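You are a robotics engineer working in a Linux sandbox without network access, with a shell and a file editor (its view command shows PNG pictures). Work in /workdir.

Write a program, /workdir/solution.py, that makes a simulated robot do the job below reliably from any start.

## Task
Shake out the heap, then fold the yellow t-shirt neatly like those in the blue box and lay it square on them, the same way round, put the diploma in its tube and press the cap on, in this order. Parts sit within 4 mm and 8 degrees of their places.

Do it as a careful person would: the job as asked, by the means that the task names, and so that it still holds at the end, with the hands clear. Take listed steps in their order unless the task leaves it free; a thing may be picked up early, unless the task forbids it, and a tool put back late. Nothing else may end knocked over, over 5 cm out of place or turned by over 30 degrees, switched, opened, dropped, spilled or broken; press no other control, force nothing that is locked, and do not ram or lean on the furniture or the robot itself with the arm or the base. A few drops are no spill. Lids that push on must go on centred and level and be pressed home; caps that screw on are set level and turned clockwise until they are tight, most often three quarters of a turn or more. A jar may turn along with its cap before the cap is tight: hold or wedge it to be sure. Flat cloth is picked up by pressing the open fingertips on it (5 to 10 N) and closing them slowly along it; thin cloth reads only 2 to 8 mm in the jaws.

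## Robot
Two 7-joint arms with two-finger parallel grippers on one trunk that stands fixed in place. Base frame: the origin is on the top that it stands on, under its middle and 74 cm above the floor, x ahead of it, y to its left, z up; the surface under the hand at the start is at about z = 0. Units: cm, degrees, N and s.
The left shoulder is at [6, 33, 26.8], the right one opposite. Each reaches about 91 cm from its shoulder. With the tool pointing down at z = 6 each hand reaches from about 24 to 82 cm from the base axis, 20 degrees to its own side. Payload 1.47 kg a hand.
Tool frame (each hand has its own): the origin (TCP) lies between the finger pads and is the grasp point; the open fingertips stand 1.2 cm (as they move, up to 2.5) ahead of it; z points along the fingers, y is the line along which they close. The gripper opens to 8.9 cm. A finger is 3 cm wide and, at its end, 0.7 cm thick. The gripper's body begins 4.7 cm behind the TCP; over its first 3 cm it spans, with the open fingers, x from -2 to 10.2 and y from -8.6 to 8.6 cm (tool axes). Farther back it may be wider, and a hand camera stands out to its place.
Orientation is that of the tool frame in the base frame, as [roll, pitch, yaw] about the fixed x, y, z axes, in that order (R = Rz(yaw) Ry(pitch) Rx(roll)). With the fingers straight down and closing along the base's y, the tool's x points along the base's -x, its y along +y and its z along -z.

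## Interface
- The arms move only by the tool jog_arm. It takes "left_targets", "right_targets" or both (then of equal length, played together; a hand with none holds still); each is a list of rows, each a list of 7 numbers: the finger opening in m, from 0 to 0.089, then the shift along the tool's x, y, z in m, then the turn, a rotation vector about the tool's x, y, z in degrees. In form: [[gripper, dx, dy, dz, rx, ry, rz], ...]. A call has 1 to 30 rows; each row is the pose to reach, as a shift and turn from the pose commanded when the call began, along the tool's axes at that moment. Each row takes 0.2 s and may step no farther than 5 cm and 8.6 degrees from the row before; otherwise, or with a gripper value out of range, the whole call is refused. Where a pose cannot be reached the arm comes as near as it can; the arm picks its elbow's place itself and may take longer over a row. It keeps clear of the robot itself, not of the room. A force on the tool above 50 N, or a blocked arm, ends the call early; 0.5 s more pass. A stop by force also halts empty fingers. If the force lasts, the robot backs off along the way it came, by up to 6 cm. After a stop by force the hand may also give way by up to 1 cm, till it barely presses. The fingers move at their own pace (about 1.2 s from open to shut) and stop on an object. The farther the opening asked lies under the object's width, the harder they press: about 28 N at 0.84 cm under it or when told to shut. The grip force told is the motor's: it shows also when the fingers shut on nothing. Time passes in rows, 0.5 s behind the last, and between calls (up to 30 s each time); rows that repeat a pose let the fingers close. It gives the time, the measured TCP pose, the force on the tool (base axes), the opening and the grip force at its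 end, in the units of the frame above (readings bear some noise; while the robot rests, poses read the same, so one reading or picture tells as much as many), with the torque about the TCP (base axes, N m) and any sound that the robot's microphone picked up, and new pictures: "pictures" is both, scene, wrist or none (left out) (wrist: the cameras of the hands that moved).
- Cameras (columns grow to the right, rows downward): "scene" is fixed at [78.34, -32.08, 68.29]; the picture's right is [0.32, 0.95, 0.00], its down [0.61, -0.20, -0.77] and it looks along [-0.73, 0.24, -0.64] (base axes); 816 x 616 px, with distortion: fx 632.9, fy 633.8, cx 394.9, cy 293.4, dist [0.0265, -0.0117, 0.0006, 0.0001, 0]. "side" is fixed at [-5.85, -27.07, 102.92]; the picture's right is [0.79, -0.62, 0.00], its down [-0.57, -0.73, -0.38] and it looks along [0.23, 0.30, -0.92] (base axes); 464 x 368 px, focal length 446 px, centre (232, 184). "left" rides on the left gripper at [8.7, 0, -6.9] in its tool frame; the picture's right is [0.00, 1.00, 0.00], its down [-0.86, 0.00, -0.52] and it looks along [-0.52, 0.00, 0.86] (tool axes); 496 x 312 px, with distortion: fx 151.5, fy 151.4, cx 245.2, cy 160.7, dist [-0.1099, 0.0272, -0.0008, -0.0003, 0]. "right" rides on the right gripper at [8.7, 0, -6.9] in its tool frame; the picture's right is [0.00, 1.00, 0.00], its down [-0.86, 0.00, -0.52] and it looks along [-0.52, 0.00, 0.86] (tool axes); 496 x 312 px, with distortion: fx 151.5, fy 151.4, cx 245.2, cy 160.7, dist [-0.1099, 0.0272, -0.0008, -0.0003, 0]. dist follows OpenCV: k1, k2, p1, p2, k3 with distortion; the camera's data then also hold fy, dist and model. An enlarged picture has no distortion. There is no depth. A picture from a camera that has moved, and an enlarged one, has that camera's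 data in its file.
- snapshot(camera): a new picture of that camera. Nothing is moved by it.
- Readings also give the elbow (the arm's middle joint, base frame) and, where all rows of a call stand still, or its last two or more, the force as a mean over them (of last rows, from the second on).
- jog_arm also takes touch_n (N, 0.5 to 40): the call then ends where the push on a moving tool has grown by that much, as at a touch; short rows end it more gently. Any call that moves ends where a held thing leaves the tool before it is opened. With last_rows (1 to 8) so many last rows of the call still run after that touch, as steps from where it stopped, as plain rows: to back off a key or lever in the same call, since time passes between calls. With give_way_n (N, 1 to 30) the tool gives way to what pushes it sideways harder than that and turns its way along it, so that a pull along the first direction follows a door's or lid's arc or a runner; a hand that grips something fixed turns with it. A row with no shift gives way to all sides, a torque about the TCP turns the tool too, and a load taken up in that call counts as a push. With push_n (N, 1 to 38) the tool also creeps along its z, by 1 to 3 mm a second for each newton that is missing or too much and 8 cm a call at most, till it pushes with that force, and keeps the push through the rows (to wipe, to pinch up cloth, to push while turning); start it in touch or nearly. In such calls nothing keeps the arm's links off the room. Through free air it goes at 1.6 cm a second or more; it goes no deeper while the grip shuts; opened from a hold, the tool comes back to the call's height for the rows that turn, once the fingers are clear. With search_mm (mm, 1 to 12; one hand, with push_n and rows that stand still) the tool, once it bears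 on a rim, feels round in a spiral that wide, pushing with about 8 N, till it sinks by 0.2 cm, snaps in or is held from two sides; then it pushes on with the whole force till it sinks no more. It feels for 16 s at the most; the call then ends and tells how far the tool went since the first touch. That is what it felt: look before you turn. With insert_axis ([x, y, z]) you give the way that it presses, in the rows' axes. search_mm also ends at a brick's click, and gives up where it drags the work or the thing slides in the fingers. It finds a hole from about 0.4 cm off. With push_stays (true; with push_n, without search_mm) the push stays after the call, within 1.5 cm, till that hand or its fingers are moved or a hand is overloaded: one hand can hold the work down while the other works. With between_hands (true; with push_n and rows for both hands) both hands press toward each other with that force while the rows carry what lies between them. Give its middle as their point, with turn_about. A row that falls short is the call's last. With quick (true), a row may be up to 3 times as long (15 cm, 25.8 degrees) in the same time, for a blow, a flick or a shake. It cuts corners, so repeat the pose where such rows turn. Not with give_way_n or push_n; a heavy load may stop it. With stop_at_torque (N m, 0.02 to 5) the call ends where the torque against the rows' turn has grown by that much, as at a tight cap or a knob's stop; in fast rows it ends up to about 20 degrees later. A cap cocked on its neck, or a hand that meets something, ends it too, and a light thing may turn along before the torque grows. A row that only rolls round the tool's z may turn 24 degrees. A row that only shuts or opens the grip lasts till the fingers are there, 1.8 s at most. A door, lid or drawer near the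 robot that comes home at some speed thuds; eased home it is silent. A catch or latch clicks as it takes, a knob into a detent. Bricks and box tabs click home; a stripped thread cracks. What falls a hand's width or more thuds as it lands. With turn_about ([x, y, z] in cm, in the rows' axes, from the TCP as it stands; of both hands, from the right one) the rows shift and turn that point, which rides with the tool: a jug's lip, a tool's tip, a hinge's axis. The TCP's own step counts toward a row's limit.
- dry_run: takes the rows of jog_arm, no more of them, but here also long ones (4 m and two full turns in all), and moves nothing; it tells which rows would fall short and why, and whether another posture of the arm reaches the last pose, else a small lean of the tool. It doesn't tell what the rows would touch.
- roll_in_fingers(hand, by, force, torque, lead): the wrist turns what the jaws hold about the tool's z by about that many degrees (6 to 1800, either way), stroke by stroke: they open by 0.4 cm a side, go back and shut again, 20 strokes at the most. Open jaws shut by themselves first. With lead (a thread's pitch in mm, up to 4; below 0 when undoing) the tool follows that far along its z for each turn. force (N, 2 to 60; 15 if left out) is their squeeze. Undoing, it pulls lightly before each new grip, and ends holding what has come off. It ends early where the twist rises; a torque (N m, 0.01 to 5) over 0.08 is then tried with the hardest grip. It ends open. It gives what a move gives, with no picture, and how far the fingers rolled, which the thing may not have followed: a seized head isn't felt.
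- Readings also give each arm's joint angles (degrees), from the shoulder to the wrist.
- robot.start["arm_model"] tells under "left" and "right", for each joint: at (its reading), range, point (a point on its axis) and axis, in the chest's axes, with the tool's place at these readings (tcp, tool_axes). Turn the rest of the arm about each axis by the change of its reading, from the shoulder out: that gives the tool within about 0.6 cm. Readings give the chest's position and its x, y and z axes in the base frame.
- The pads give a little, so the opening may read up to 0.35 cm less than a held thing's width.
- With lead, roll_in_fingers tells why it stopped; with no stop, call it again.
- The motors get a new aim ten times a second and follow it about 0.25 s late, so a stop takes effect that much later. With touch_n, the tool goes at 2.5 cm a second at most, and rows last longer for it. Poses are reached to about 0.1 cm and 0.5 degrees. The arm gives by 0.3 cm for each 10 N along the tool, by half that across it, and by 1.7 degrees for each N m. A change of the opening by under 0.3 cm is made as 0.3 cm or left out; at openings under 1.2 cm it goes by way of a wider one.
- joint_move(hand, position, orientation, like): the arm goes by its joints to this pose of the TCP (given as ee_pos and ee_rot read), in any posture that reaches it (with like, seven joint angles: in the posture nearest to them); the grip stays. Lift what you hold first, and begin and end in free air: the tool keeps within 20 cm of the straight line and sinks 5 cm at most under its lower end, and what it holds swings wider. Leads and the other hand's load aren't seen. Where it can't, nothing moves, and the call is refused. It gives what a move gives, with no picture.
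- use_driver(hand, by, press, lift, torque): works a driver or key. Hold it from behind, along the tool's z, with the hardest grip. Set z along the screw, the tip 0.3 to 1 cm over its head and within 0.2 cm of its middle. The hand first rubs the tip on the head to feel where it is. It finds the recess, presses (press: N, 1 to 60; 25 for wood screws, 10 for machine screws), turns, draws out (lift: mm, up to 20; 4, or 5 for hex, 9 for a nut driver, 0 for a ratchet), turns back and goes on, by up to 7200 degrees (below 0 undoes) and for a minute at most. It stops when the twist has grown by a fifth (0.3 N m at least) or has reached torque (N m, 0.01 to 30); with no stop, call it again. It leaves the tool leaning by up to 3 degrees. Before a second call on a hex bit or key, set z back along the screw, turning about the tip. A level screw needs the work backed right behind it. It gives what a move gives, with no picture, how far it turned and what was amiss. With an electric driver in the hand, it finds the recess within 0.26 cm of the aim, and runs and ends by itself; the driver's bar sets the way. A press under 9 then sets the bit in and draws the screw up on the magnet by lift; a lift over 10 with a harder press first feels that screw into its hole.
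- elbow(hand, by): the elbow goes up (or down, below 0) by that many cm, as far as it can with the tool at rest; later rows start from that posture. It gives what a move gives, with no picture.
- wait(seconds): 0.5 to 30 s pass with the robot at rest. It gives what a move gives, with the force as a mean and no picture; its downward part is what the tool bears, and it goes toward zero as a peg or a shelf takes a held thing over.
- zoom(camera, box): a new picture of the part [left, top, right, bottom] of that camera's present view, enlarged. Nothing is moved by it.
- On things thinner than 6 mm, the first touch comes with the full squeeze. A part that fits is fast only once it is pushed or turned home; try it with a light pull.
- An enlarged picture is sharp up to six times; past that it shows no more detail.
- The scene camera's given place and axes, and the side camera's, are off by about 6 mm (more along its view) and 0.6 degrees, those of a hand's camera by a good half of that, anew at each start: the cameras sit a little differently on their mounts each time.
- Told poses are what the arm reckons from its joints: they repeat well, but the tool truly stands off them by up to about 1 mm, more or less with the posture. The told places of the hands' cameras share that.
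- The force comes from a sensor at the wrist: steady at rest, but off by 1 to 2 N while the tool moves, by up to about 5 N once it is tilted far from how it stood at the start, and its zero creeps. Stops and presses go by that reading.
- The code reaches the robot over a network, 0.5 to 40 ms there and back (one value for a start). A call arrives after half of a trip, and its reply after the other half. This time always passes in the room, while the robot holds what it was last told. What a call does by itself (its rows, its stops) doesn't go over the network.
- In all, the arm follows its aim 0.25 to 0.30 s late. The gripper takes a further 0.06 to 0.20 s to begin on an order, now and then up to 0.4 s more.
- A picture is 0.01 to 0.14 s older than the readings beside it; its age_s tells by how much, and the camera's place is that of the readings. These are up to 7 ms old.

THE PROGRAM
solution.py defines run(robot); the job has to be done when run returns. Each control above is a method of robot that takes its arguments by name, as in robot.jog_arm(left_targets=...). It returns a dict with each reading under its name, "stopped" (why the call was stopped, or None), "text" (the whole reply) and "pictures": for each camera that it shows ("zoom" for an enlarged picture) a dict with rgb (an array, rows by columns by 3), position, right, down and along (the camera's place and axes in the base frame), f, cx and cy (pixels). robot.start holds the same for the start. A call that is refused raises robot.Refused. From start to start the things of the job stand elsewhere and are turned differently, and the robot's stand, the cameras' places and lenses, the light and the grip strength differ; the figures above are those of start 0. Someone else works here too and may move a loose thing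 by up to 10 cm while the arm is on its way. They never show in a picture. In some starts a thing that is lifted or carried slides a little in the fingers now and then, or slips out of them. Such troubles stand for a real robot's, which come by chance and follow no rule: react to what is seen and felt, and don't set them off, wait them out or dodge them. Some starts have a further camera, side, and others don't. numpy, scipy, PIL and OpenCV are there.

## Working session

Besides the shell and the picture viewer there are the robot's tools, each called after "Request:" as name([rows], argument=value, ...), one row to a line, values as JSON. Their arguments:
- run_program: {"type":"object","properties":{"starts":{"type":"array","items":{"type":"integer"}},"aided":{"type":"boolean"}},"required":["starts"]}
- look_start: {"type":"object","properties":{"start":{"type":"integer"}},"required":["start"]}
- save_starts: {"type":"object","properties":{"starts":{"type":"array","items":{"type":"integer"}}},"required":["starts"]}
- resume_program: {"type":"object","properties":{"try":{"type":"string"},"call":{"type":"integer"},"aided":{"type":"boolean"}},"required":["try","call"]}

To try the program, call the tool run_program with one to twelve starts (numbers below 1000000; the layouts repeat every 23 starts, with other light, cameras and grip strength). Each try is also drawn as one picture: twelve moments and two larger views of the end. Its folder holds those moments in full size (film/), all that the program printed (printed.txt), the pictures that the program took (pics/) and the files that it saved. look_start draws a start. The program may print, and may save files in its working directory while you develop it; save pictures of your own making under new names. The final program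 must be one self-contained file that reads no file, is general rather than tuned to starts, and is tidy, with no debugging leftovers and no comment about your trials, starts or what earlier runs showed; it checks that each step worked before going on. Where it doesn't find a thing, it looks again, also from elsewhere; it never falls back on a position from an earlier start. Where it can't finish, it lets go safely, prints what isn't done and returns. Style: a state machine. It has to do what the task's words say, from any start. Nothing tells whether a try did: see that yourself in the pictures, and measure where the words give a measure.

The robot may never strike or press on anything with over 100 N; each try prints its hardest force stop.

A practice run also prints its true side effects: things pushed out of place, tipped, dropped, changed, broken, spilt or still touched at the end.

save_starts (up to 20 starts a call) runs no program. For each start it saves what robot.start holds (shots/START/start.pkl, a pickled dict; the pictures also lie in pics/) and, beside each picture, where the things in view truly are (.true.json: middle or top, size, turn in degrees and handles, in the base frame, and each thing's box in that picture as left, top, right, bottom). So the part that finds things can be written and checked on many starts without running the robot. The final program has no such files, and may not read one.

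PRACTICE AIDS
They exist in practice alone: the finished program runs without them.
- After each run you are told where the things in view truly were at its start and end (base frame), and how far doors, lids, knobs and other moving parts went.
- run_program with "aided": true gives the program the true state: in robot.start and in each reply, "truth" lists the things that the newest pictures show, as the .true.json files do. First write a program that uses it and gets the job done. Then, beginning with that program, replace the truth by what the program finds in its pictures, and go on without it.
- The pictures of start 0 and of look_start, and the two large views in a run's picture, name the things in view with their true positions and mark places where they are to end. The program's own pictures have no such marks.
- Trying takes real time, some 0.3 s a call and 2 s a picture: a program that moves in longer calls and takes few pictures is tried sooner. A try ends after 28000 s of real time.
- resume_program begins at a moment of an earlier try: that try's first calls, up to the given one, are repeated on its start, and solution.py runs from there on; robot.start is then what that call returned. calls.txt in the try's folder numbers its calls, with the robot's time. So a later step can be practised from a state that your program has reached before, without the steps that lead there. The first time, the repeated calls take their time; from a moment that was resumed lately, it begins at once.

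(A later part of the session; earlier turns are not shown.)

```bash
cd /workdir; cat src/c_see.py src/c_shirt.py
```

```text
# ---------------------------------------------------------------- pictures

def project(picture, points):
    """The pixels at which a picture shows points of the base frame."""
    x, y, z = ((points - picture["position"]) @ picture[axis] for axis in ("right", "down", "along"))
    x, y = x / np.maximum(z, 0.1), y / np.maximum(z, 0.1)
    k1, k2, p1, p2, k3 = np.zeros(5) if picture.get("dist") is None else picture["dist"]
    r = x * x + y * y
    gain = 1 + r * (k1 + r * (k2 + r * k3))
    x, y = x * gain + 2 * p1 * x * y + p2 * (r + 2 * x * x), y * gain + p1 * (r + 2 * y * y) + 2 * p2 * x * y
    return np.stack([x * picture["f"] + picture["cx"], y * picture.get("fy", picture["f"]) + picture["cy"]], -1)


def table_colour(picture):
    """The colour of the table top, which fills most of a picture from above."""
    rgb = cv2.blur(picture["rgb"], (5, 5))[::4, ::4].reshape(-1, 3).astype(float)
    grey = rgb[rgb.min(1) > 0.65 * rgb.max(1)]
    return np.median(grey[grey.sum(1) > np.percentile(grey.sum(1), 35)], axis=0)


class Chart:
    """A picture redrawn as a map of a level plane, with the table's colour as white."""

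    def __init__(self, picture, white, middle, reach, scale=5):
        self.camera, self.scale, self.z = np.array(picture["position"], float), scale, middle[2]
        self.origin = np.array(middle[:2]) - reach
        self.grid = self.place(np.moveaxis(np.indices((int(2 * reach * scale) + 1,) * 2), 0, -1))
        pixels = project(picture, self.grid).astype(np.float32)
        self.rgb = cv2.remap(cv2.GaussianBlur((picture["rgb"] / white).astype(np.float32), (0, 0), 0.8),
                             pixels, None, cv2.INTER_LINEAR, borderMode=cv2.BORDER_REPLICATE)
        self.seen = ((pixels >= 0) & (pixels < picture["rgb"].shape[1::-1])).all(-1)
        r, g, b = np.moveaxis(self.rgb + 0.01, -1, 0)
        warm = self.seen & (g > 0.66 * r) & (r > 0.14)
        self.yellow = warm & (g < r) & (b / g < 0.9 * g / r - 0.14)
        self.brown = warm & (g < 0.85 * r) & (b < 0.76 * g) & ~self.yellow
        self.red = self.seen & (g < 0.62 * r) & (b > 0.6 * g) & (b < 0.75 * r) & (r > 0.25)
        self.blue = self.seen & (r < 0.7 * b) & (g < 0.9 * b) & (b > 0.1)
        self.pale = self.seen & (r > 0.25) & (r > 0.8 * b) & (b > 0.7 * r)
        self.green = self.seen & (g > 1.08 * r) & (g > 1.18 * b) & (g > 0.2)

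    def place(self, index):
        xy = np.asarray(index) / self.scale + self.origin
        return np.concatenate([xy, np.full(xy.shape[:-1] + (1,), self.z)], -1)

    def index(self, points):
        return (np.asarray(points)[..., :2] - self.origin) * self.scale

    def sample(self, field, points):
        index = np.moveaxis(self.index(np.atleast_2d(points)), -1, 0)
        return ndimage.map_coordinates(field.astype(np.float32, copy=False), index, order=1, mode="nearest")

    def raised(self, points, z):
        """Where what is drawn at the points truly is, if it lies at height z."""
        return self.camera + (points - self.camera) * (self.camera[2] - z) / (self.camera[2] - points[..., 2:])

    def area(self, mask):
        return mask.sum() / self.scale ** 2

    def morph(self, mask, operation, size):
        kernel = cv2.getStructuringElement(cv2.MORPH_ELLIPSE, (int(size * self.scale) | 1,) * 2)
        return cv2.morphologyEx(mask.astype(np.uint8), operation, kernel) > 0

    def blobs(self, mask, least):
        """The connected parts of a mask that cover at least so many square cm, largest first."""
        labels, _ = ndimage.label(mask)
        sizes = np.bincount(labels.ravel())[1:] / self.scale ** 2
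        return [labels == i + 1 for i in np.argsort(-sizes) if sizes[i] >= least]

    def outside(self, mask):
        """For each cell, how far it lies outside the mask (below zero inside)."""
        inner, outer = (cv2.distanceTransform(m.astype(np.uint8), cv2.DIST_L2, 5) for m in (mask, ~mask))
        return (outer - inner + mask - 0.5) / self.scale

    def outline(self, mask):
        contours, _ = cv2.findContours(mask.astype(np.uint8), cv2.RETR_EXTERNAL, cv2.CHAIN_APPROX_NONE)
        return self.place(max(contours, key=len)[:, 0, ::-1])

    def cloth(self):
        """The yellow garments in view, largest first."""
        mask = ndimage.binary_fill_holes(self.morph(self.morph(self.yellow, cv2.MORPH_OPEN, 0.6), cv2.MORPH_CLOSE, 1.0))
        return self.blobs(self.morph(mask, cv2.MORPH_OPEN, 1.0), 60)

    def rims(self, radius):
        """Centres of round edges of about a radius, clearest first; the side away from the camera counts most."""
        logs = cv2.GaussianBlur(np.log(self.rgb + 0.25), (0, 0), 0.04 * self.scale)
        gx, gy = (np.gradient(logs, axis=axis) for axis in (0, 1))
        strength = np.sqrt((gx * gx + gy * gy).sum(-1))
        weight = self.seen / (strength + 1e-6) / (strength + 0.08)
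        cos, sin = weight * (gx * gx - gy * gy).sum(-1), weight * 2 * (gx * gy).sum(-1)
        span = int(1.3 * radius * self.scale)
        x, y = np.mgrid[-span:span + 1, -span:span + 1] / self.scale
        bearing = np.arctan2(y, x)
        far = 0.3 + (np.cos(bearing - np.radians(azimuth(self.grid.mean((0, 1)) - self.camera))) > -0.1)
        scores = []
        for size in radius * np.array([0.96, 1, 1.04]):
            ring = far * np.exp(-((np.hypot(x, y) - size) * self.scale) ** 2)
            ring = ring / ring.sum() * np.exp(2j * bearing)
            scores.append(cv2.filter2D(cos, -1, ring.real) + cv2.filter2D(sin, -1, ring.imag))
        score = np.max(scores, axis=0)
        peaks = np.argwhere((score > 0.28) & (score == ndimage.maximum_filter(score, span)))
        return self.place(peaks[np.argsort(-score[tuple(peaks.T)])])

    def near(self, point, radius):
        return np.hypot(*np.moveaxis(self.grid[..., :2] - point[:2], -1, 0)) < radius


# ---------------------------------------------------------------- the round things

@dataclass(frozen=True)
class Round:
    name: str
    top: float
    rim: float
    width: float
    squeeze: float = 0.0


TUBE = Round("tube", 16.3, 1.87, 4.2)
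DIPLOMA = Round("diploma", 15.4, 1.27, 2.7, 0.4)
CAP = Round("cap", 2.5, 2.15, 4.4, 1.0)
SOCKET_TOP = 4.6
# How far the top of a cap that is home stands above the tube's mouth.
CAP_RISE = 0.85


def find_round(chart, thing):
    """The centre of the thing's top in a chart of that height, or None."""
    for centre in chart.rims(thing.rim)[:12]:
        inside = chart.near(centre, 0.7 * thing.rim)
        colour = np.median(chart.rgb[inside], axis=0)
        if thing is TUBE:
            fits = colour[0] < 0.45 and 1.5 < chart.area(chart.blue & chart.near(centre, 7)) < 40
        elif thing is DIPLOMA:
            rim = np.percentile(chart.rgb[chart.near(centre, 1.1 * thing.rim) & ~inside], 75, axis=0)
            fits = rim.min() > max(0.45, 0.62 * rim.max()) and 0.6 * colour.max() < colour.min() < 0.75 * rim.min()
        else:
            fits = chart.yellow[inside].mean() > 0.8 and chart.area(chart.yellow & chart.near(centre, 4)) < 27
        if fits:
            return centre
    return None


def find_lying_diploma(chart):
    """A frame at the ribbon of a diploma that lies flat, pointing along it, or None."""
    shade = np.log(chart.rgb + 0.25).mean(-1)
    across, along = np.meshgrid(np.arange(-2.4, 2.5, 0.3), np.r_[-6.5:-1:0.5, 1.5:7:0.5])
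    rolls = [(0.08, None)]
    for ribbon in chart.blobs(chart.red, 1):
        middle = chart.grid[ribbon].mean(0)
        if chart.area(ribbon) < 6 and chart.pale[chart.near(middle, 3)].mean() > 0.25:
            for frame in (Frame(middle, angle) for angle in range(180)):
                rolls.append((norm(np.median(np.diff(chart.sample(shade, frame(across, along))), axis=0)), frame))
    return max(rolls, key=lambda roll: roll[0])[1]


def find_loose_cap(chart):
    """A frame at the cap however it lies, pointing along its narrowest way, or None."""
    for mask in chart.blobs(ndimage.binary_fill_holes(chart.morph(chart.yellow, cv2.MORPH_OPEN, 0.6)), 4):
        if chart.area(mask) < 27 and chart.area(chart.yellow & chart.near(chart.grid[mask].mean(0), 7)) < 32:
            middle, (first, second), angle = cv2.minAreaRect(chart.outline(mask)[:, :2].astype(np.float32))
            on_side = min(first, second) < 0.75 * max(first, second)
            return Frame(at(middle, CAP.width if on_side else CAP.top), angle + 90 * (first > second))
    return None


# ---------------------------------------------------------------- the shirt

# The shirt lying flat: half its width, its length, and how far its star lies below the collar's tips.
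HALF_WIDTH, LENGTH, STAR_DROP = 15.9, 42.3, 14.4
# Its top edge: distances from the middle, and how far the edge lies below the collar's tips there.
NECKLINE = ([0, 3.3, 5.1, 6.3, 11], [1.3, 1.0, 0, 1.0, 2.9])
# The line of print above the star is wider than this, the one below it narrower.
CAPTION_WIDTH = 10.4


@dataclass
class Grip:
    """A spot for the fingertips, and the compass direction along which they close."""
    spot: np.ndarray
    outward: float
    opening: float = 4.0
    tilt: tuple = (0, 0)
    askew: float = 0.0
    play: float = 15.0
    square: bool = False
    camera_sides: tuple = (90, -90)


class Garment:
    """The silhouette of a shirt in a chart."""

    def __init__(self, chart, mask):
        self.chart, self.mask = chart, mask
        self.cells, self.edge = chart.grid[mask], chart.outline(mask)
        stars = chart.blobs(chart.red & mask, 3)
        self.star = chart.grid[stars[0]].mean(0) if stars else None
        self.openness = chart.area(mask) / (2 * HALF_WIDTH * LENGTH)
        self.lies_open = self.openness > 0.8

    def reach(self, frame, across):
        """How far it reaches up a frame, within a finger's width of a line."""
        a, up = frame.local(self.edge)
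        return np.median([up[np.abs(a - across - off) < 0.2].max(initial=-99) for off in (-1, 0, 1)])

    def sides(self, frame, up):
        """How far it reaches to the right and to the left of a frame's line."""
        return np.array([self.reach(frame.turned(-90 * s), -s * up) for s in (1, -1)])

    def collar(self, angle):
        """The middle between the collar's tips, where the top edge is most like the neckline."""
        frame, spots = Frame(self.star, angle), np.arange(-6.5, 6.6, 0.25)
        across, up = frame.local(self.edge)
        fits = []
        for middle in np.arange(-4, 4.1, 0.25):
            top = np.where(np.abs(across - middle - spots[:, None]) < 0.2, up, 0).max(1) + np.interp(np.abs(spots), *NECKLINE)
            line = np.polyfit(spots, top, 1)
            fits.append((np.std(top - np.polyval(line, spots)) + 0.015 * middle ** 2, middle, line[1]))
        return frame(*min(fits)[1:])

    def spine(self, angle):
        """For a shirt lying at full length, print up: its middle line from the collar, and its length."""
        if self.star is None:
            return None, 0
        rough = Frame(self.collar(angle), angle)
        length = self.reach(rough.turned(180), 0)
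        right, left = self.sides(rough, 6 - length)
        middle = HALF_WIDTH - left if 22 < right + left < 27.5 else (right - left) / 2
        spine = Frame(rough.origin, azimuth(rough.origin - rough(middle, 6 - length)))
        aside, up = spine.local(self.star)
        if abs(length - LENGTH + 0.5) > 3.5 or abs(aside + 0.5) > 2 or abs(up + STAR_DROP) > 3 or abs(wrap(spine.angle - angle)) > 15:
            return None, 0
        return spine, length

    def box(self, angle):
        """The middle and direction (the one nearest to angle) of a folded shirt, and its width and length."""
        step = (np.roll(self.edge, 4 * self.chart.scale, axis=0) - self.edge)[:, :2] @ [1, 1j]
        square = np.degrees(np.angle((step ** 4).sum())) / 4
        for _ in range(3):
            off = (np.degrees(np.angle(step)) - square + 45) % 90 - 45
            square += np.average(off, weights=np.exp(-(off / 12) ** 2))
        frame = Frame(np.zeros(3), angle + (square - angle + 45) % 90 - 45)
        across, up = frame.local(self.cells)
        sides, ends = np.percentile(across, [5, 95]), np.percentile(up, [0.3, 99.7])
        return Frame(frame(sides.mean(), ends.mean()), frame.angle), np.array([np.ptp(sides) / 0.9, np.ptp(ends) + 0.4])

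    def bulge(self, frame, size):
        """Where it sticks out farthest over a rectangle: a frame on that edge pointing outward, and how far."""
        edges = [Frame(frame.turned(90 * i)(0, size[1 - i % 2] / 2), frame.angle + 90 * i) for i in range(4)]
        edge = max(edges, key=lambda edge: edge.local(self.edge)[1].max())
        along, out = edge.local(self.edge)
        return Frame(edge(np.median(along[out > out.max() - 0.7]), 0), edge.angle), out.max()

    def end(self, toward):
        """The side facing a direction: a frame on it pointing outward, half its width, and how unlike the hem it is."""
        left, right = (self.edge[(self.edge @ heading(toward + s * 35)).argmax()] for s in (1, -1))
        frame, half = Frame(at(left + right, 0) / 2, azimuth(left - right) - 90), norm(left - right) / 2
        bow = [self.reach(frame, across) for across in (-9, -3, 3, 9)]
        flanks = np.ravel([self.sides(frame, -depth) for depth in (3, 5, 7)]) - HALF_WIDTH + 0.5
        return frame, half, np.minimum(np.abs(np.r_[bow, flanks]), 4).mean()

    def hem(self, expected):
        """How unlike a hem the likeliest side is, and where it faces; on an open shirt it lies away from the star."""
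        doubt = 0.7
        if self.lies_open and self.star is not None:
            expected, doubt = azimuth(self.cells.mean(0) - self.star), 3.0
        ends = [self.end(expected + off) for off in range(0, 360, 15)]
        return min((misfit + doubt * (abs(wrap(end.angle - expected)) > 30 + 5 * doubt), end.angle) for end, _, misfit in ends)

    def hem_print_up(self, toward):
        """Whether the end facing a direction lies front up; if not, any print that shows is folded over toward it."""
        if self.star is None:
            return not self.lies_open
        across, up = Frame(self.star, toward).local(self.chart.grid)
        return self.lies_open or caption_width(self.chart, self.mask & (np.abs(up - 5.5) < 2.5), across) < CAPTION_WIDTH

    def end_grips(self, toward, inset):
        """Grips just inside the two corners of the side facing a direction."""
        frame, half, _ = self.end(toward)
        return [Grip(frame(across, self.reach(frame, across) - 1.1), frame.angle, 3.4) for across in (inset - half, half - inset)]

    def chest_grips(self, angle):
        """Pairs of grips at the arms of a shirt lying open, the widest first."""
        frame = Frame(self.cells.mean(0), angle)
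        up = min(self.reach(frame, s * 14) for s in (-1, 1)) - 5.5
        return [[Grip(frame(s * half, up), angle) for s in (-1, 1)] for half in (14, -14, 12, -12)]

    def tips(self):
        """Grips at the pointed ends of a crumpled shirt, each with how blunt it is."""
        chart, edge = self.chart, self.edge
        blunt = 20 * chart.sample(cv2.GaussianBlur(self.mask.astype(np.float32), (0, 0), 1.8 * chart.scale), edge)
        for i in np.flatnonzero(blunt == ndimage.minimum_filter1d(blunt, 4 * chart.scale, mode="wrap")):
            outward = azimuth(edge[i] - chart.grid[self.mask & chart.near(edge[i], 3.5)].mean(0))
            yield Grip(at(edge[i] - 2.2 * heading(outward), 0), outward), blunt[i]

    def far_grips(self, let_go_at):
        """Pairs of pointed ends, the farthest apart first; after a hold by two hands, with the end that hung lowest."""
        held = Frame(let_go_at[0], azimuth(let_go_at[0] - let_go_at[1])) if let_go_at else None
        pairs = []
        for (a, blunt_a), (b, blunt_b) in itertools.combinations(self.tips(), 2):
            hung = max(abs(held.local(grip.spot)[0]) for grip in (a, b)) if held else 0
            pairs.append((blunt_a + blunt_b - norm(a.spot - b.spot) - 2 * hung, [a, b]))
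        return [grips for _, grips in sorted(pairs, key=lambda pair: pair[0])]


def caption_width(chart, cloth, across):
    """How wide the largest line of print on a part of the cloth is; zero if there is none."""
    cloth = chart.morph(cloth, cv2.MORPH_ERODE, 1.0)
    if not cloth.any():
        return 0.0
    blueness = chart.rgb[..., 2] / (chart.rgb[..., 0] + 0.01)
    ink = cloth & (blueness > np.median(blueness[cloth]) + 0.3)
    lines = chart.blobs(chart.morph(ink, cv2.MORPH_DILATE, 1.5), 8)
    return np.ptp(across[lines[0] & ink]) if lines else 0.0


def hanging_chart(picture, left, right):
    """A chart of the upright plane through two fingertips, with x along them and y up."""
    along = heading(azimuth(left - right))
    axes = np.array([along, UP, np.cross(along, UP)])
    view = {**picture, **{name: axes @ picture[name] for name in ("right", "down", "along")},
            "position": axes @ (picture["position"] - (left + right) / 2)}
    return Chart(view, table_colour(picture), np.array([0, -8.0, 0]), 18, 4)


def shows_front(chart):
    """Whether a shirt hung up by its sleeves is seen from the front; its collar may hang over with the upper line of print."""
    x, y = chart.grid[..., 0], chart.grid[..., 1]
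    cloth = chart.morph(chart.yellow, cv2.MORPH_CLOSE, 3.5) & (np.abs(x) < 13.4)
    star = chart.red & chart.morph(cloth, cv2.MORPH_ERODE, 1.0) & (y < -6)
    return chart.area(star) > 5 or 0 < caption_width(chart, cloth & (np.abs(y + 5) < 5.4), x) < CAPTION_WIDTH
```

```bash
cd /workdir; sed -n 1,330p src/d_job.py
```

```text
# ---------------------------------------------------------------- the job

# Places that belong to the robot: the camera's lookout between the arms and the left hand's rest.
LOOKOUT = np.array([24.0, -4.0, 51.0])
REST = np.array([44.0, 22.0, 28.0])
ASIDE = {"left": np.array([48.0, 36.0, 26.0]), "right": np.array([46.0, -38.0, 28.0])}
FEET = [((0, 0), 5.0), ((3.5, 0), 3.2), ((6, 33), 9.5), ((6, -33), 9.5)]
BOARD_TOP, PILE_TOP = 0.6, 4.6
# The shirt is pinched this far from its middle line to fold a side, and this far below its collar to halve it.
SIDE_FOLD, WAIST_FOLD = 7.8, 22.0
# The least opening that the jaws show with one layer of cloth pinched, with both of a hem, of the body, and with a side under it.
ONE_LAYER, HEM_LAYERS, BOTH_LAYERS, FOLDED_LAYERS = 0.1, 0.265, 0.335, 0.59
# What sticks out over the pile's edge by more than this is patted in.
PAT_FROM = 1.3


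class Job:
    """The states of the job, each of which returns the next, and the skills that they share."""

    def __init__(self, robot):
        self.robot = robot
        self.hands = Hands(robot)
        self.done = set()
        self.visits = collections.Counter()
        self.found, self.close_ups = {}, []
        self.clutter = np.zeros((0, 4))
        self.white = self.board = self.site = self.pile = self.pile_size = None
        self.shirt = self.spine = self.sides = None
        self.hem_toward, self.mouth_toward, self.let_go_at = 0.0, 0.0, []
        self.folds = self.misses = 0
        self.remedies = itertools.cycle([self.shake_out, self.spread])

    # ------------------------------------------------------------ looking

    def snapshot(self, camera):
        return self.robot.snapshot(camera=camera)["pictures"][camera]

    def enlarge(self, middle, reach):
        picture = self.snapshot("right")
        size = np.array(picture["rgb"].shape[1::-1])
        pixels = project(picture, np.array([middle + reach * heading(a) for a in range(0, 360, 20)]))
        half = size * min(1.0, (np.ptp(pixels, axis=0) / size).max()) / 2
        centre = np.clip((pixels.min(0) + pixels.max(0)) / 2, half, size - half)
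        box = np.r_[centre - half, centre + half].astype(int).tolist()
        return self.robot.zoom(camera="right", box=box)["pictures"]["zoom"]

    def look(self, camera, reach, sides, tilt=22, z=0.0):
        """An enlarged picture of what lies under the right hand's camera at a place."""
        def routes(side):
            R = lean(side + 180, tilt) @ upright(side)
            leg = {"right": Goal(camera - R @ CAMERA_IN_TOOL + FINGERTIP * R[:, 2], OPEN, (side,),
                                 tilt=-tilt * heading(side), give=0)}
            if norm(self.hands.tip("left") - REST) > 4:
                leg["left"] = Goal(REST, sides=(-90, -30, 30))
            return self.hands.routes_to(leg)

        self.hands.move(*self.hands.plan(route for side in sides for route in routes(side)))
        return self.enlarge(at(camera, z), reach)

    def see_shirt(self):
        """The shirt on the table in front of the robot, or None."""
        for shift, reach in [((0, 0), 27), ((0, 0), 36), ((10, -14), 36), ((6, 14), 36)]:
            camera = LOOKOUT + [*shift, 0]
            chart = Chart(self.look(camera, reach, (90, 60), 15), self.white, at(camera, 0.6), reach + 8)
            for mask in chart.cloth():
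                if chart.grid[mask][:, 0].mean() > -5 and chart.seen[chart.morph(mask, cv2.MORPH_DILATE, 1)].all():
                    return Garment(chart, mask)
        return None

    def see_pile(self, near, z):
        """The shirt on top in the blue box."""
        for shift in [(0, 0), (0, -8), (-6, 6), (-8, -6)]:
            camera = at(near[:2] + shift, 42)
            chart = Chart(self.look(camera, 23, (150, 180, 120), z=z), self.white, at(camera, z), 28, 6)
            for mask in chart.cloth():
                around, top = chart.morph(mask, cv2.MORPH_DILATE, 3) & ~mask, Garment(chart, mask)
                if chart.blue[around].mean() > 0.3 and chart.seen[around].all() and top.star is not None:
                    return top
        raise Trouble("the pile of shirts is not in sight")

    def find_round_things(self, near, things):
        for shift in [(-7, 0), (-9, 9), (-5, -9), (3, 0)]:
            picture = self.look(at(near[:2] + shift, 44), 22, (20, 60, -20))
            for thing in things:
                top = find_round(Chart(picture, self.white, at(near, thing.top), 22, 8), thing)
                if top is not None:
                    self.found[thing] = top
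                    things = [t for t in things if t is not thing]
            self.mind_things()
            if not things:
                return
        raise Trouble(f"the {things[0].name} is not in sight")

    def find_fallen(self, finder):
        """The frame that a finder gives for a thing lying near the tube, seen from straight above it, or None."""
        def seen_from(place, reach):
            return finder(Chart(self.look(at(place, 42), reach, (20, 60, -20)), self.white, at(place, 1.5), reach, 8))

        rough = next(filter(None, (seen_from(self.found[TUBE][:2] + shift, 24) for shift in [(0, -10), (-18, -8), (0, 14)])), None)
        return rough and seen_from(rough.origin, 10)

    def locate(self, thing):
        """The centre of a thing's top, from close views with the camera on opposite sides."""
        for _ in range(3):
            above, now = at(self.found[thing], max(thing.top + 5, 10)), self.hands.pose("right")[3]
            sides = sorted(range(-150, 180, 45), key=lambda side: abs(wrap(side - now)))
            way = self.hands.plan([*route, {"right": Goal(above + rise * UP, OPEN, (side + 180,), give=0)}]
                                  for rise in (0, 8) for side in sides
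                                  for route in self.hands.routes_to({"right": Goal(above + rise * UP, OPEN, (side,), give=0)}, 2))
            self.close_ups = []
            for legs in (way[:-1], way[-1:]):
                self.hands.move(*legs)
                self.close_ups.append(Chart(self.enlarge(self.found[thing], 4.5), self.white, self.found[thing], 5, 24))
            tops = [find_round(chart, thing) for chart in self.close_ups]
            print("   located", thing.name, *[t if t is None else np.round(t, 2).tolist() for t in tops])  # DEV
            if all(top is not None for top in tops) and norm(tops[0] - tops[1]) < 2:
                self.found[thing] = np.mean(tops, axis=0)
                return self.found[thing]
            self.find_round_things(self.found[thing], [thing])
        raise Trouble(f"the {thing.name} cannot be made out")

    def mind_things(self, *ignored):
        """Tells the planner what stands on the table."""
        balls = [(*top[:2], z, thing.width / 2 + (0.9 if z < 4 else 0.4))
                 for thing, top in self.found.items() if thing not in ignored for z in np.arange(top[2] - 1.3, 0, -2.5)]
        if self.pile:
            balls += [(*self.pile(across, up, -1), 4.0) for across in (-9, 0, 9) for up in (-11, -4, 4, 11)]
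        self.hands.things = np.r_[self.clutter, np.reshape(balls, (-1, 4))]

    def choose_site(self, low_things):
        """Where the shirt can lie flat, collar to the left, with room for the hands' cameras beside its waist."""
        tall = [(*p, r) for p, r in FEET] + [(*top[:2], thing.width / 2 + 1.2) for thing, top in self.found.items()]
        spots = np.array(tall + [(*p[:2], r) for p, r in low_things])
        middles = np.array([(x, y, 0.0) for x in np.arange(16, 34, 0.7) for y in range(-10, 11)])
        sites = []
        for angle in (90, 93, 96):
            across, up = Frame(np.zeros(3), angle).local(spots * [1, 1, 0] - middles[:, None])
            across = np.abs(across)
            body = np.maximum(across - HALF_WIDTH + 0.6, np.maximum(-up, up + 0.4 + 0.2 * across) - LENGTH / 2 + 1.2)
            sleeves = np.hypot(across - 16.5, up - 10) - 4
            cameras = np.hypot(across - 16, up + 3) - 3.5 + 99 * (np.arange(len(spots)) >= len(tall))
            crowd = np.exp((spots[:, 2] - np.min([body, sleeves, cameras], axis=0)) / 0.8).sum(1)
            sites.append((crowd.min(), Frame(middles[crowd.argmin()], angle)))
        return min(sites, key=lambda site: site[0])[1]

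    def hanging_front(self):
        """The side (1: away from the robot) on which a shirt hung up by its sleeves has the front of its lower half."""
        chart = hanging_chart(self.snapshot("scene"), *map(self.hands.tip, HANDS))
        return np.sign(chart.camera[2]) * (1 if shows_front(chart) else -1)

    # ------------------------------------------------------------ handling cloth

    def on_board(self, point):
        return cv2.pointPolygonTest(self.board, point[:2].tolist(), False) >= 0

    def clear_spot(self, grip):
        """A grip's spot, drawn inward until the fingers clear the board and the camera post."""
        corners = np.array([(a, b * (grip.opening / 2 + 1)) for a in (-1.8, 0, 1.8) for b in (-1, 1)])
        for depth in np.arange(0, 7, 0.25) * np.sign(self.site.local(grip.spot)[0]):
            spot = grip.spot - depth * self.site.across
            if norm(spot) > 10.5 and not any(map(self.on_board, Frame(spot, grip.outward + grip.askew)(*corners.T))):
                return spot
        return grip.spot

    def check_hold(self):
        if any(self.hands.width(h) < ONE_LAYER for h in HANDS):
            raise Trouble("the cloth is not in the fingers")

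    def dangles(self):
        """Whether the shirt hangs from one hand alone."""
        return [self.hands.tip(h)[2] > 10 for h in self.hands.holding()] == [True]

    def pinch(self, choices, legs_after, thickness, deeper=np.zeros(3)):
        """Pinches the cloth at the first choice ({hand: Grip}) that the arms can go on from; gives that way on."""
        def routes(grips):
            above, down = {}, {}
            for hand, grip in grips.items():
                spot, closing = self.clear_spot(grip), grip.outward + grip.askew
                above[hand] = Goal(spot + 10 * UP, grip.opening, tuple(closing + side for side in grip.camera_sides),
                                   play=grip.play, tilt=grip.tilt)
                down[hand] = Goal(spot + 0.6 * UP, play=grip.play, tilt=grip.tilt, level=1.5, square=grip.square)
            shut = {hand: replace(goal, opening=0, steady=True) for hand, goal in down.items()}
            return ([*route, down, shut, *legs_after(grips)] for route in self.hands.routes_to(above, 4))

        first, self.misses = self.misses % len(choices), self.misses + 1
        way = self.hands.plan(route for grips in choices[first:] + choices[:first] for route in routes(grips))
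        count = len(way) - len(legs_after(choices[0]))
        self.hands.move(*way[:count - 1])
        poses = {h: self.hands.pose(h) for h in way[count - 1]}
        for last in (False, False, True):
            self.hands.play({h: [pose * np.r_[[1] * 6, share] for share in (1, 1, 1, 1, 0.8, 0.6, 0.4, 0, 0, 0)]
                             for h, pose in poses.items()}, push_n=8)
            if last or min(map(self.hands.width, HANDS)) > thickness:
                break
            self.hands.play({h: [pose * np.r_[[1] * 6, share] + np.r_[0.7 * UP, 0, 0, 0, 0] for share in (0, 0, 1, 1, 1)]
                             for h, pose in poses.items()})
            poses = {h: pose + np.r_[deeper, 0, 0, 0, 0] for h, pose in poses.items()}
        self.hands.trail.clear()
        self.check_hold()
        self.misses = 0
        return way[count:]

    def hold_up(self, pairs, height, longest, *pinching, later=lambda away: []):
        """Lifts the shirt by one of some pairs of grips and draws it taut across the table.

        Gives half the span, and the direction on the table that has come to point away from the robot."""
        site = self.site

        def lift(grips):
            left, right = (grips[h].spot for h in HANDS)
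            middle, spin = (left + right) / 2, wrap(site.angle - azimuth(left - right))
            half = np.clip(norm(left - right) / 2 - 1, 10, 15)
            return [{h: Goal(at(grip.spot + 0.25 * (site(6, -2) - middle), 16), 0, play=40) for h, grip in grips.items()},
                    pair(0.3 * middle + 0.7 * site(6, -3, height), site.angle - spin / 2, half, spin=spin / 2, play=40),
                    pair(site(6, -3, height), site.angle, half, spin=spin / 2, play=40), *later(heading(site.angle - spin - 90))]

        choices = [{h: replace(grip, askew=off) for h, grip in zip(HANDS, grips)} for grips in pairs for off in (0, 90)]
        way = self.pinch(choices, lift, *pinching)
        away = heading(azimuth(self.hands.tip("left") - self.hands.tip("right")) - 90)
        self.hands.move(*way[:3])
        self.hands.go({h: Goal(site(6, s * longest / 2 - 3, height), play=20, tilt=self.hands.pose(h)[4:6], give=12)
                       for h, s in zip(HANDS, (1, -1))}, pace=1, touch_n=2.0)
        self.check_hold()
        return norm(self.hands.tip("left") - self.hands.tip("right")) / 2, away

    def shake(self, strokes):
        slack = {h: self.hands.pose(h) - np.r_[s * self.site.up, 0, 0, 0, 0] for h, s in zip(HANDS, (1, -1))}
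        self.hands.play({h: [pose + np.r_[lift * UP, 0, 0, 0, 0] for lift in (7, 7, 0, 0) * strokes]
                         for h, pose in slack.items()}, quick=True)

    @staticmethod
    def slide_off(leg, outward, stroke, opening=2.5):
        """The legs that wipe the opened fingers off the cloth's edges after a last leg."""
        return [{h: replace(goal, tip=goal.tip + far * heading(outward[h]) + rise * UP, opening=opening, spin=0, drift=1)
                 for h, goal in leg.items()} for far, rise in ((stroke, 0.3), (stroke + 0.5, 4))]

    def lay(self, way, pace):
        """Follows a way that ends with the two legs of slide_off."""
        self.hands.move(*way[:-2], pace=pace)
        self.spy()  # DEV
        self.hands.grip(HANDS, way[-1]["right"].pose[6])
        self.hands.follow(way[-2:], 1.5)

    # ------------------------------------------------------------ handling the round things

    def hover(self, *places, **options):
        """Takes the right hand's fingertips through places without turning them; tells whether a touch ended it."""
        return self.hands.move(*({"right": Waypoint(np.r_[place, self.hands.pose("right")[3:]], 0)} for place in places), **options)

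    def check_grip(self, thing):
        if abs(self.hands.width("right") - thing.width + 0.1) > 0.45:
            raise Trouble(f"the {thing.name} is not in the fingers")

    def low(self, spot, height):
        return at(spot, height + BOARD_TOP * self.on_board(spot))

    def tipping_holds(self, ends):
        """Holds at frames on a lying thing that tip it, so that the frame's direction comes to point down."""
        return [(Goal(self.low(end.origin, 0.25), sides=(end.angle,), tilt=-tilt * end.up),
                 {"spin": spin, "tilt": (90 - tilt) * end.turned(spin).up, "give": 0})
                for tilt in (45, 20) for spin in (0, 90, -90) for end in ends]

    def take(self, thing, holds, place, down_to):
        """Grips a thing, lifts it straight up and carries it to a place from where it can be lowered to a height.

        A hold is a goal for the grip, and how the hand is to stand at the place; the first with room is taken."""
        def routes(grip, stance):
            above = replace(grip, tip=grip.tip + 4 * UP, opening=thing.width + 1.8, give=0)
            goals = [Goal(grip.tip, steady=True), Goal(at(grip.tip, place[2]), thing.width - thing.squeeze, steady=True),
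                     Goal(place, **stance), Goal(at(place, down_to), steady=True)]
            return ([*route, *({"right": goal} for goal in goals)] for route in self.hands.routes_to({"right": above}, 4))

        self.mind_things(thing)
        *approach, down, lift, carry, _ = self.hands.plan(itertools.chain(*zip(*itertools.starmap(routes, holds))))
        self.hands.move(*approach)
        if self.hands.move(down, touch_n=4) and self.hands.tip("right")[2] > down["right"].pose[2] + 0.5:
            raise Trouble(f"the fingers met something above the {thing.name}")
        self.hands.grip(["right"], thing.width - thing.squeeze, after=2)
        self.hands.trail.clear()
        self.check_grip(thing)
        self.hands.move(lift, carry, pace=2.5)
        self.check_grip(thing)

    def press(self, force, **options):
        """Pushes the right hand along its fingers; tells whether a snap was heard."""
        self.hands.play({"right": [self.hands.pose("right")] * 10}, push_n=force, **options)
        return "snap" in str(self.hands.last.get("heard"))

    def cap_height(self):
        """How far above the tube's mouth the right hand's fingertips first touch something."""
        mouth = self.found[TUBE]
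        self.mind_things(TUBE)
        self.hands.move(*self.hands.plan(self.hands.routes_to({"right": Goal(mouth + 4 * UP, 1.5, give=0)})))
        self.hover(mouth - 0.5 * UP, pace=0.3, touch_n=4)
        self.mind_things()
        return self.hands.tip("right")[2] - mouth[2]

    # ------------------------------------------------------------ states

    def survey(self):
        """Finds what stands on the table and chooses where to fold."""
        self.hands.limber_up(REST)
        picture = self.look(LOOKOUT + (self.visits["survey"] - 1) * np.array([3, -4, 0]), 32, (90,), 15)
        self.white = table_colour(picture)
        chart = Chart(picture, self.white, at(LOOKOUT, BOARD_TOP), 42, 4)
        boards = chart.blobs(chart.morph(chart.brown & chart.near(LOOKOUT, 33), cv2.MORPH_OPEN, 1.6), 40)
        if not boards:
            raise Trouble("the board is not in sight")
        rim = chart.outline(boards[0])
        self.board = cv2.convexHull(rim[:, :2].astype(np.float32))
        towel = chart.morph(chart.morph(chart.green, cv2.MORPH_OPEN, 0.8), cv2.MORPH_CLOSE, 12)
        towel = chart.grid[::6, ::6][towel[::6, ::6]]
        self.clutter = np.array([(*p[:2], -1, 4.0) for p in towel[::4]]).reshape(-1, 4)
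        self.find_round_things(chart.grid[boards[0]].mean(0), [TUBE, DIPLOMA, CAP])
        self.site = self.choose_site([(p, 0.5) for p in towel] + [(p, -4) for p in rim[::8]])
        print("   site", *np.round([*self.site.origin[:2], self.site.angle], 1))  # DEV
        return self.assess

    def assess(self):
        """Looks at the shirt and picks the step that it is ready for."""
        shirt = self.shirt = self.see_shirt()
        if shirt is None:
            return self.check_stack if self.visits["stack"] else self.survey
        self.hands.settle(REST)
        self.spine, length = shirt.spine(self.site.angle)
        self.show()  # DEV
        if self.spine:
            sides = self.sides = np.array([shirt.sides(self.spine, -drop) for drop in (7, 14, 21, 28, length - 5)])
```

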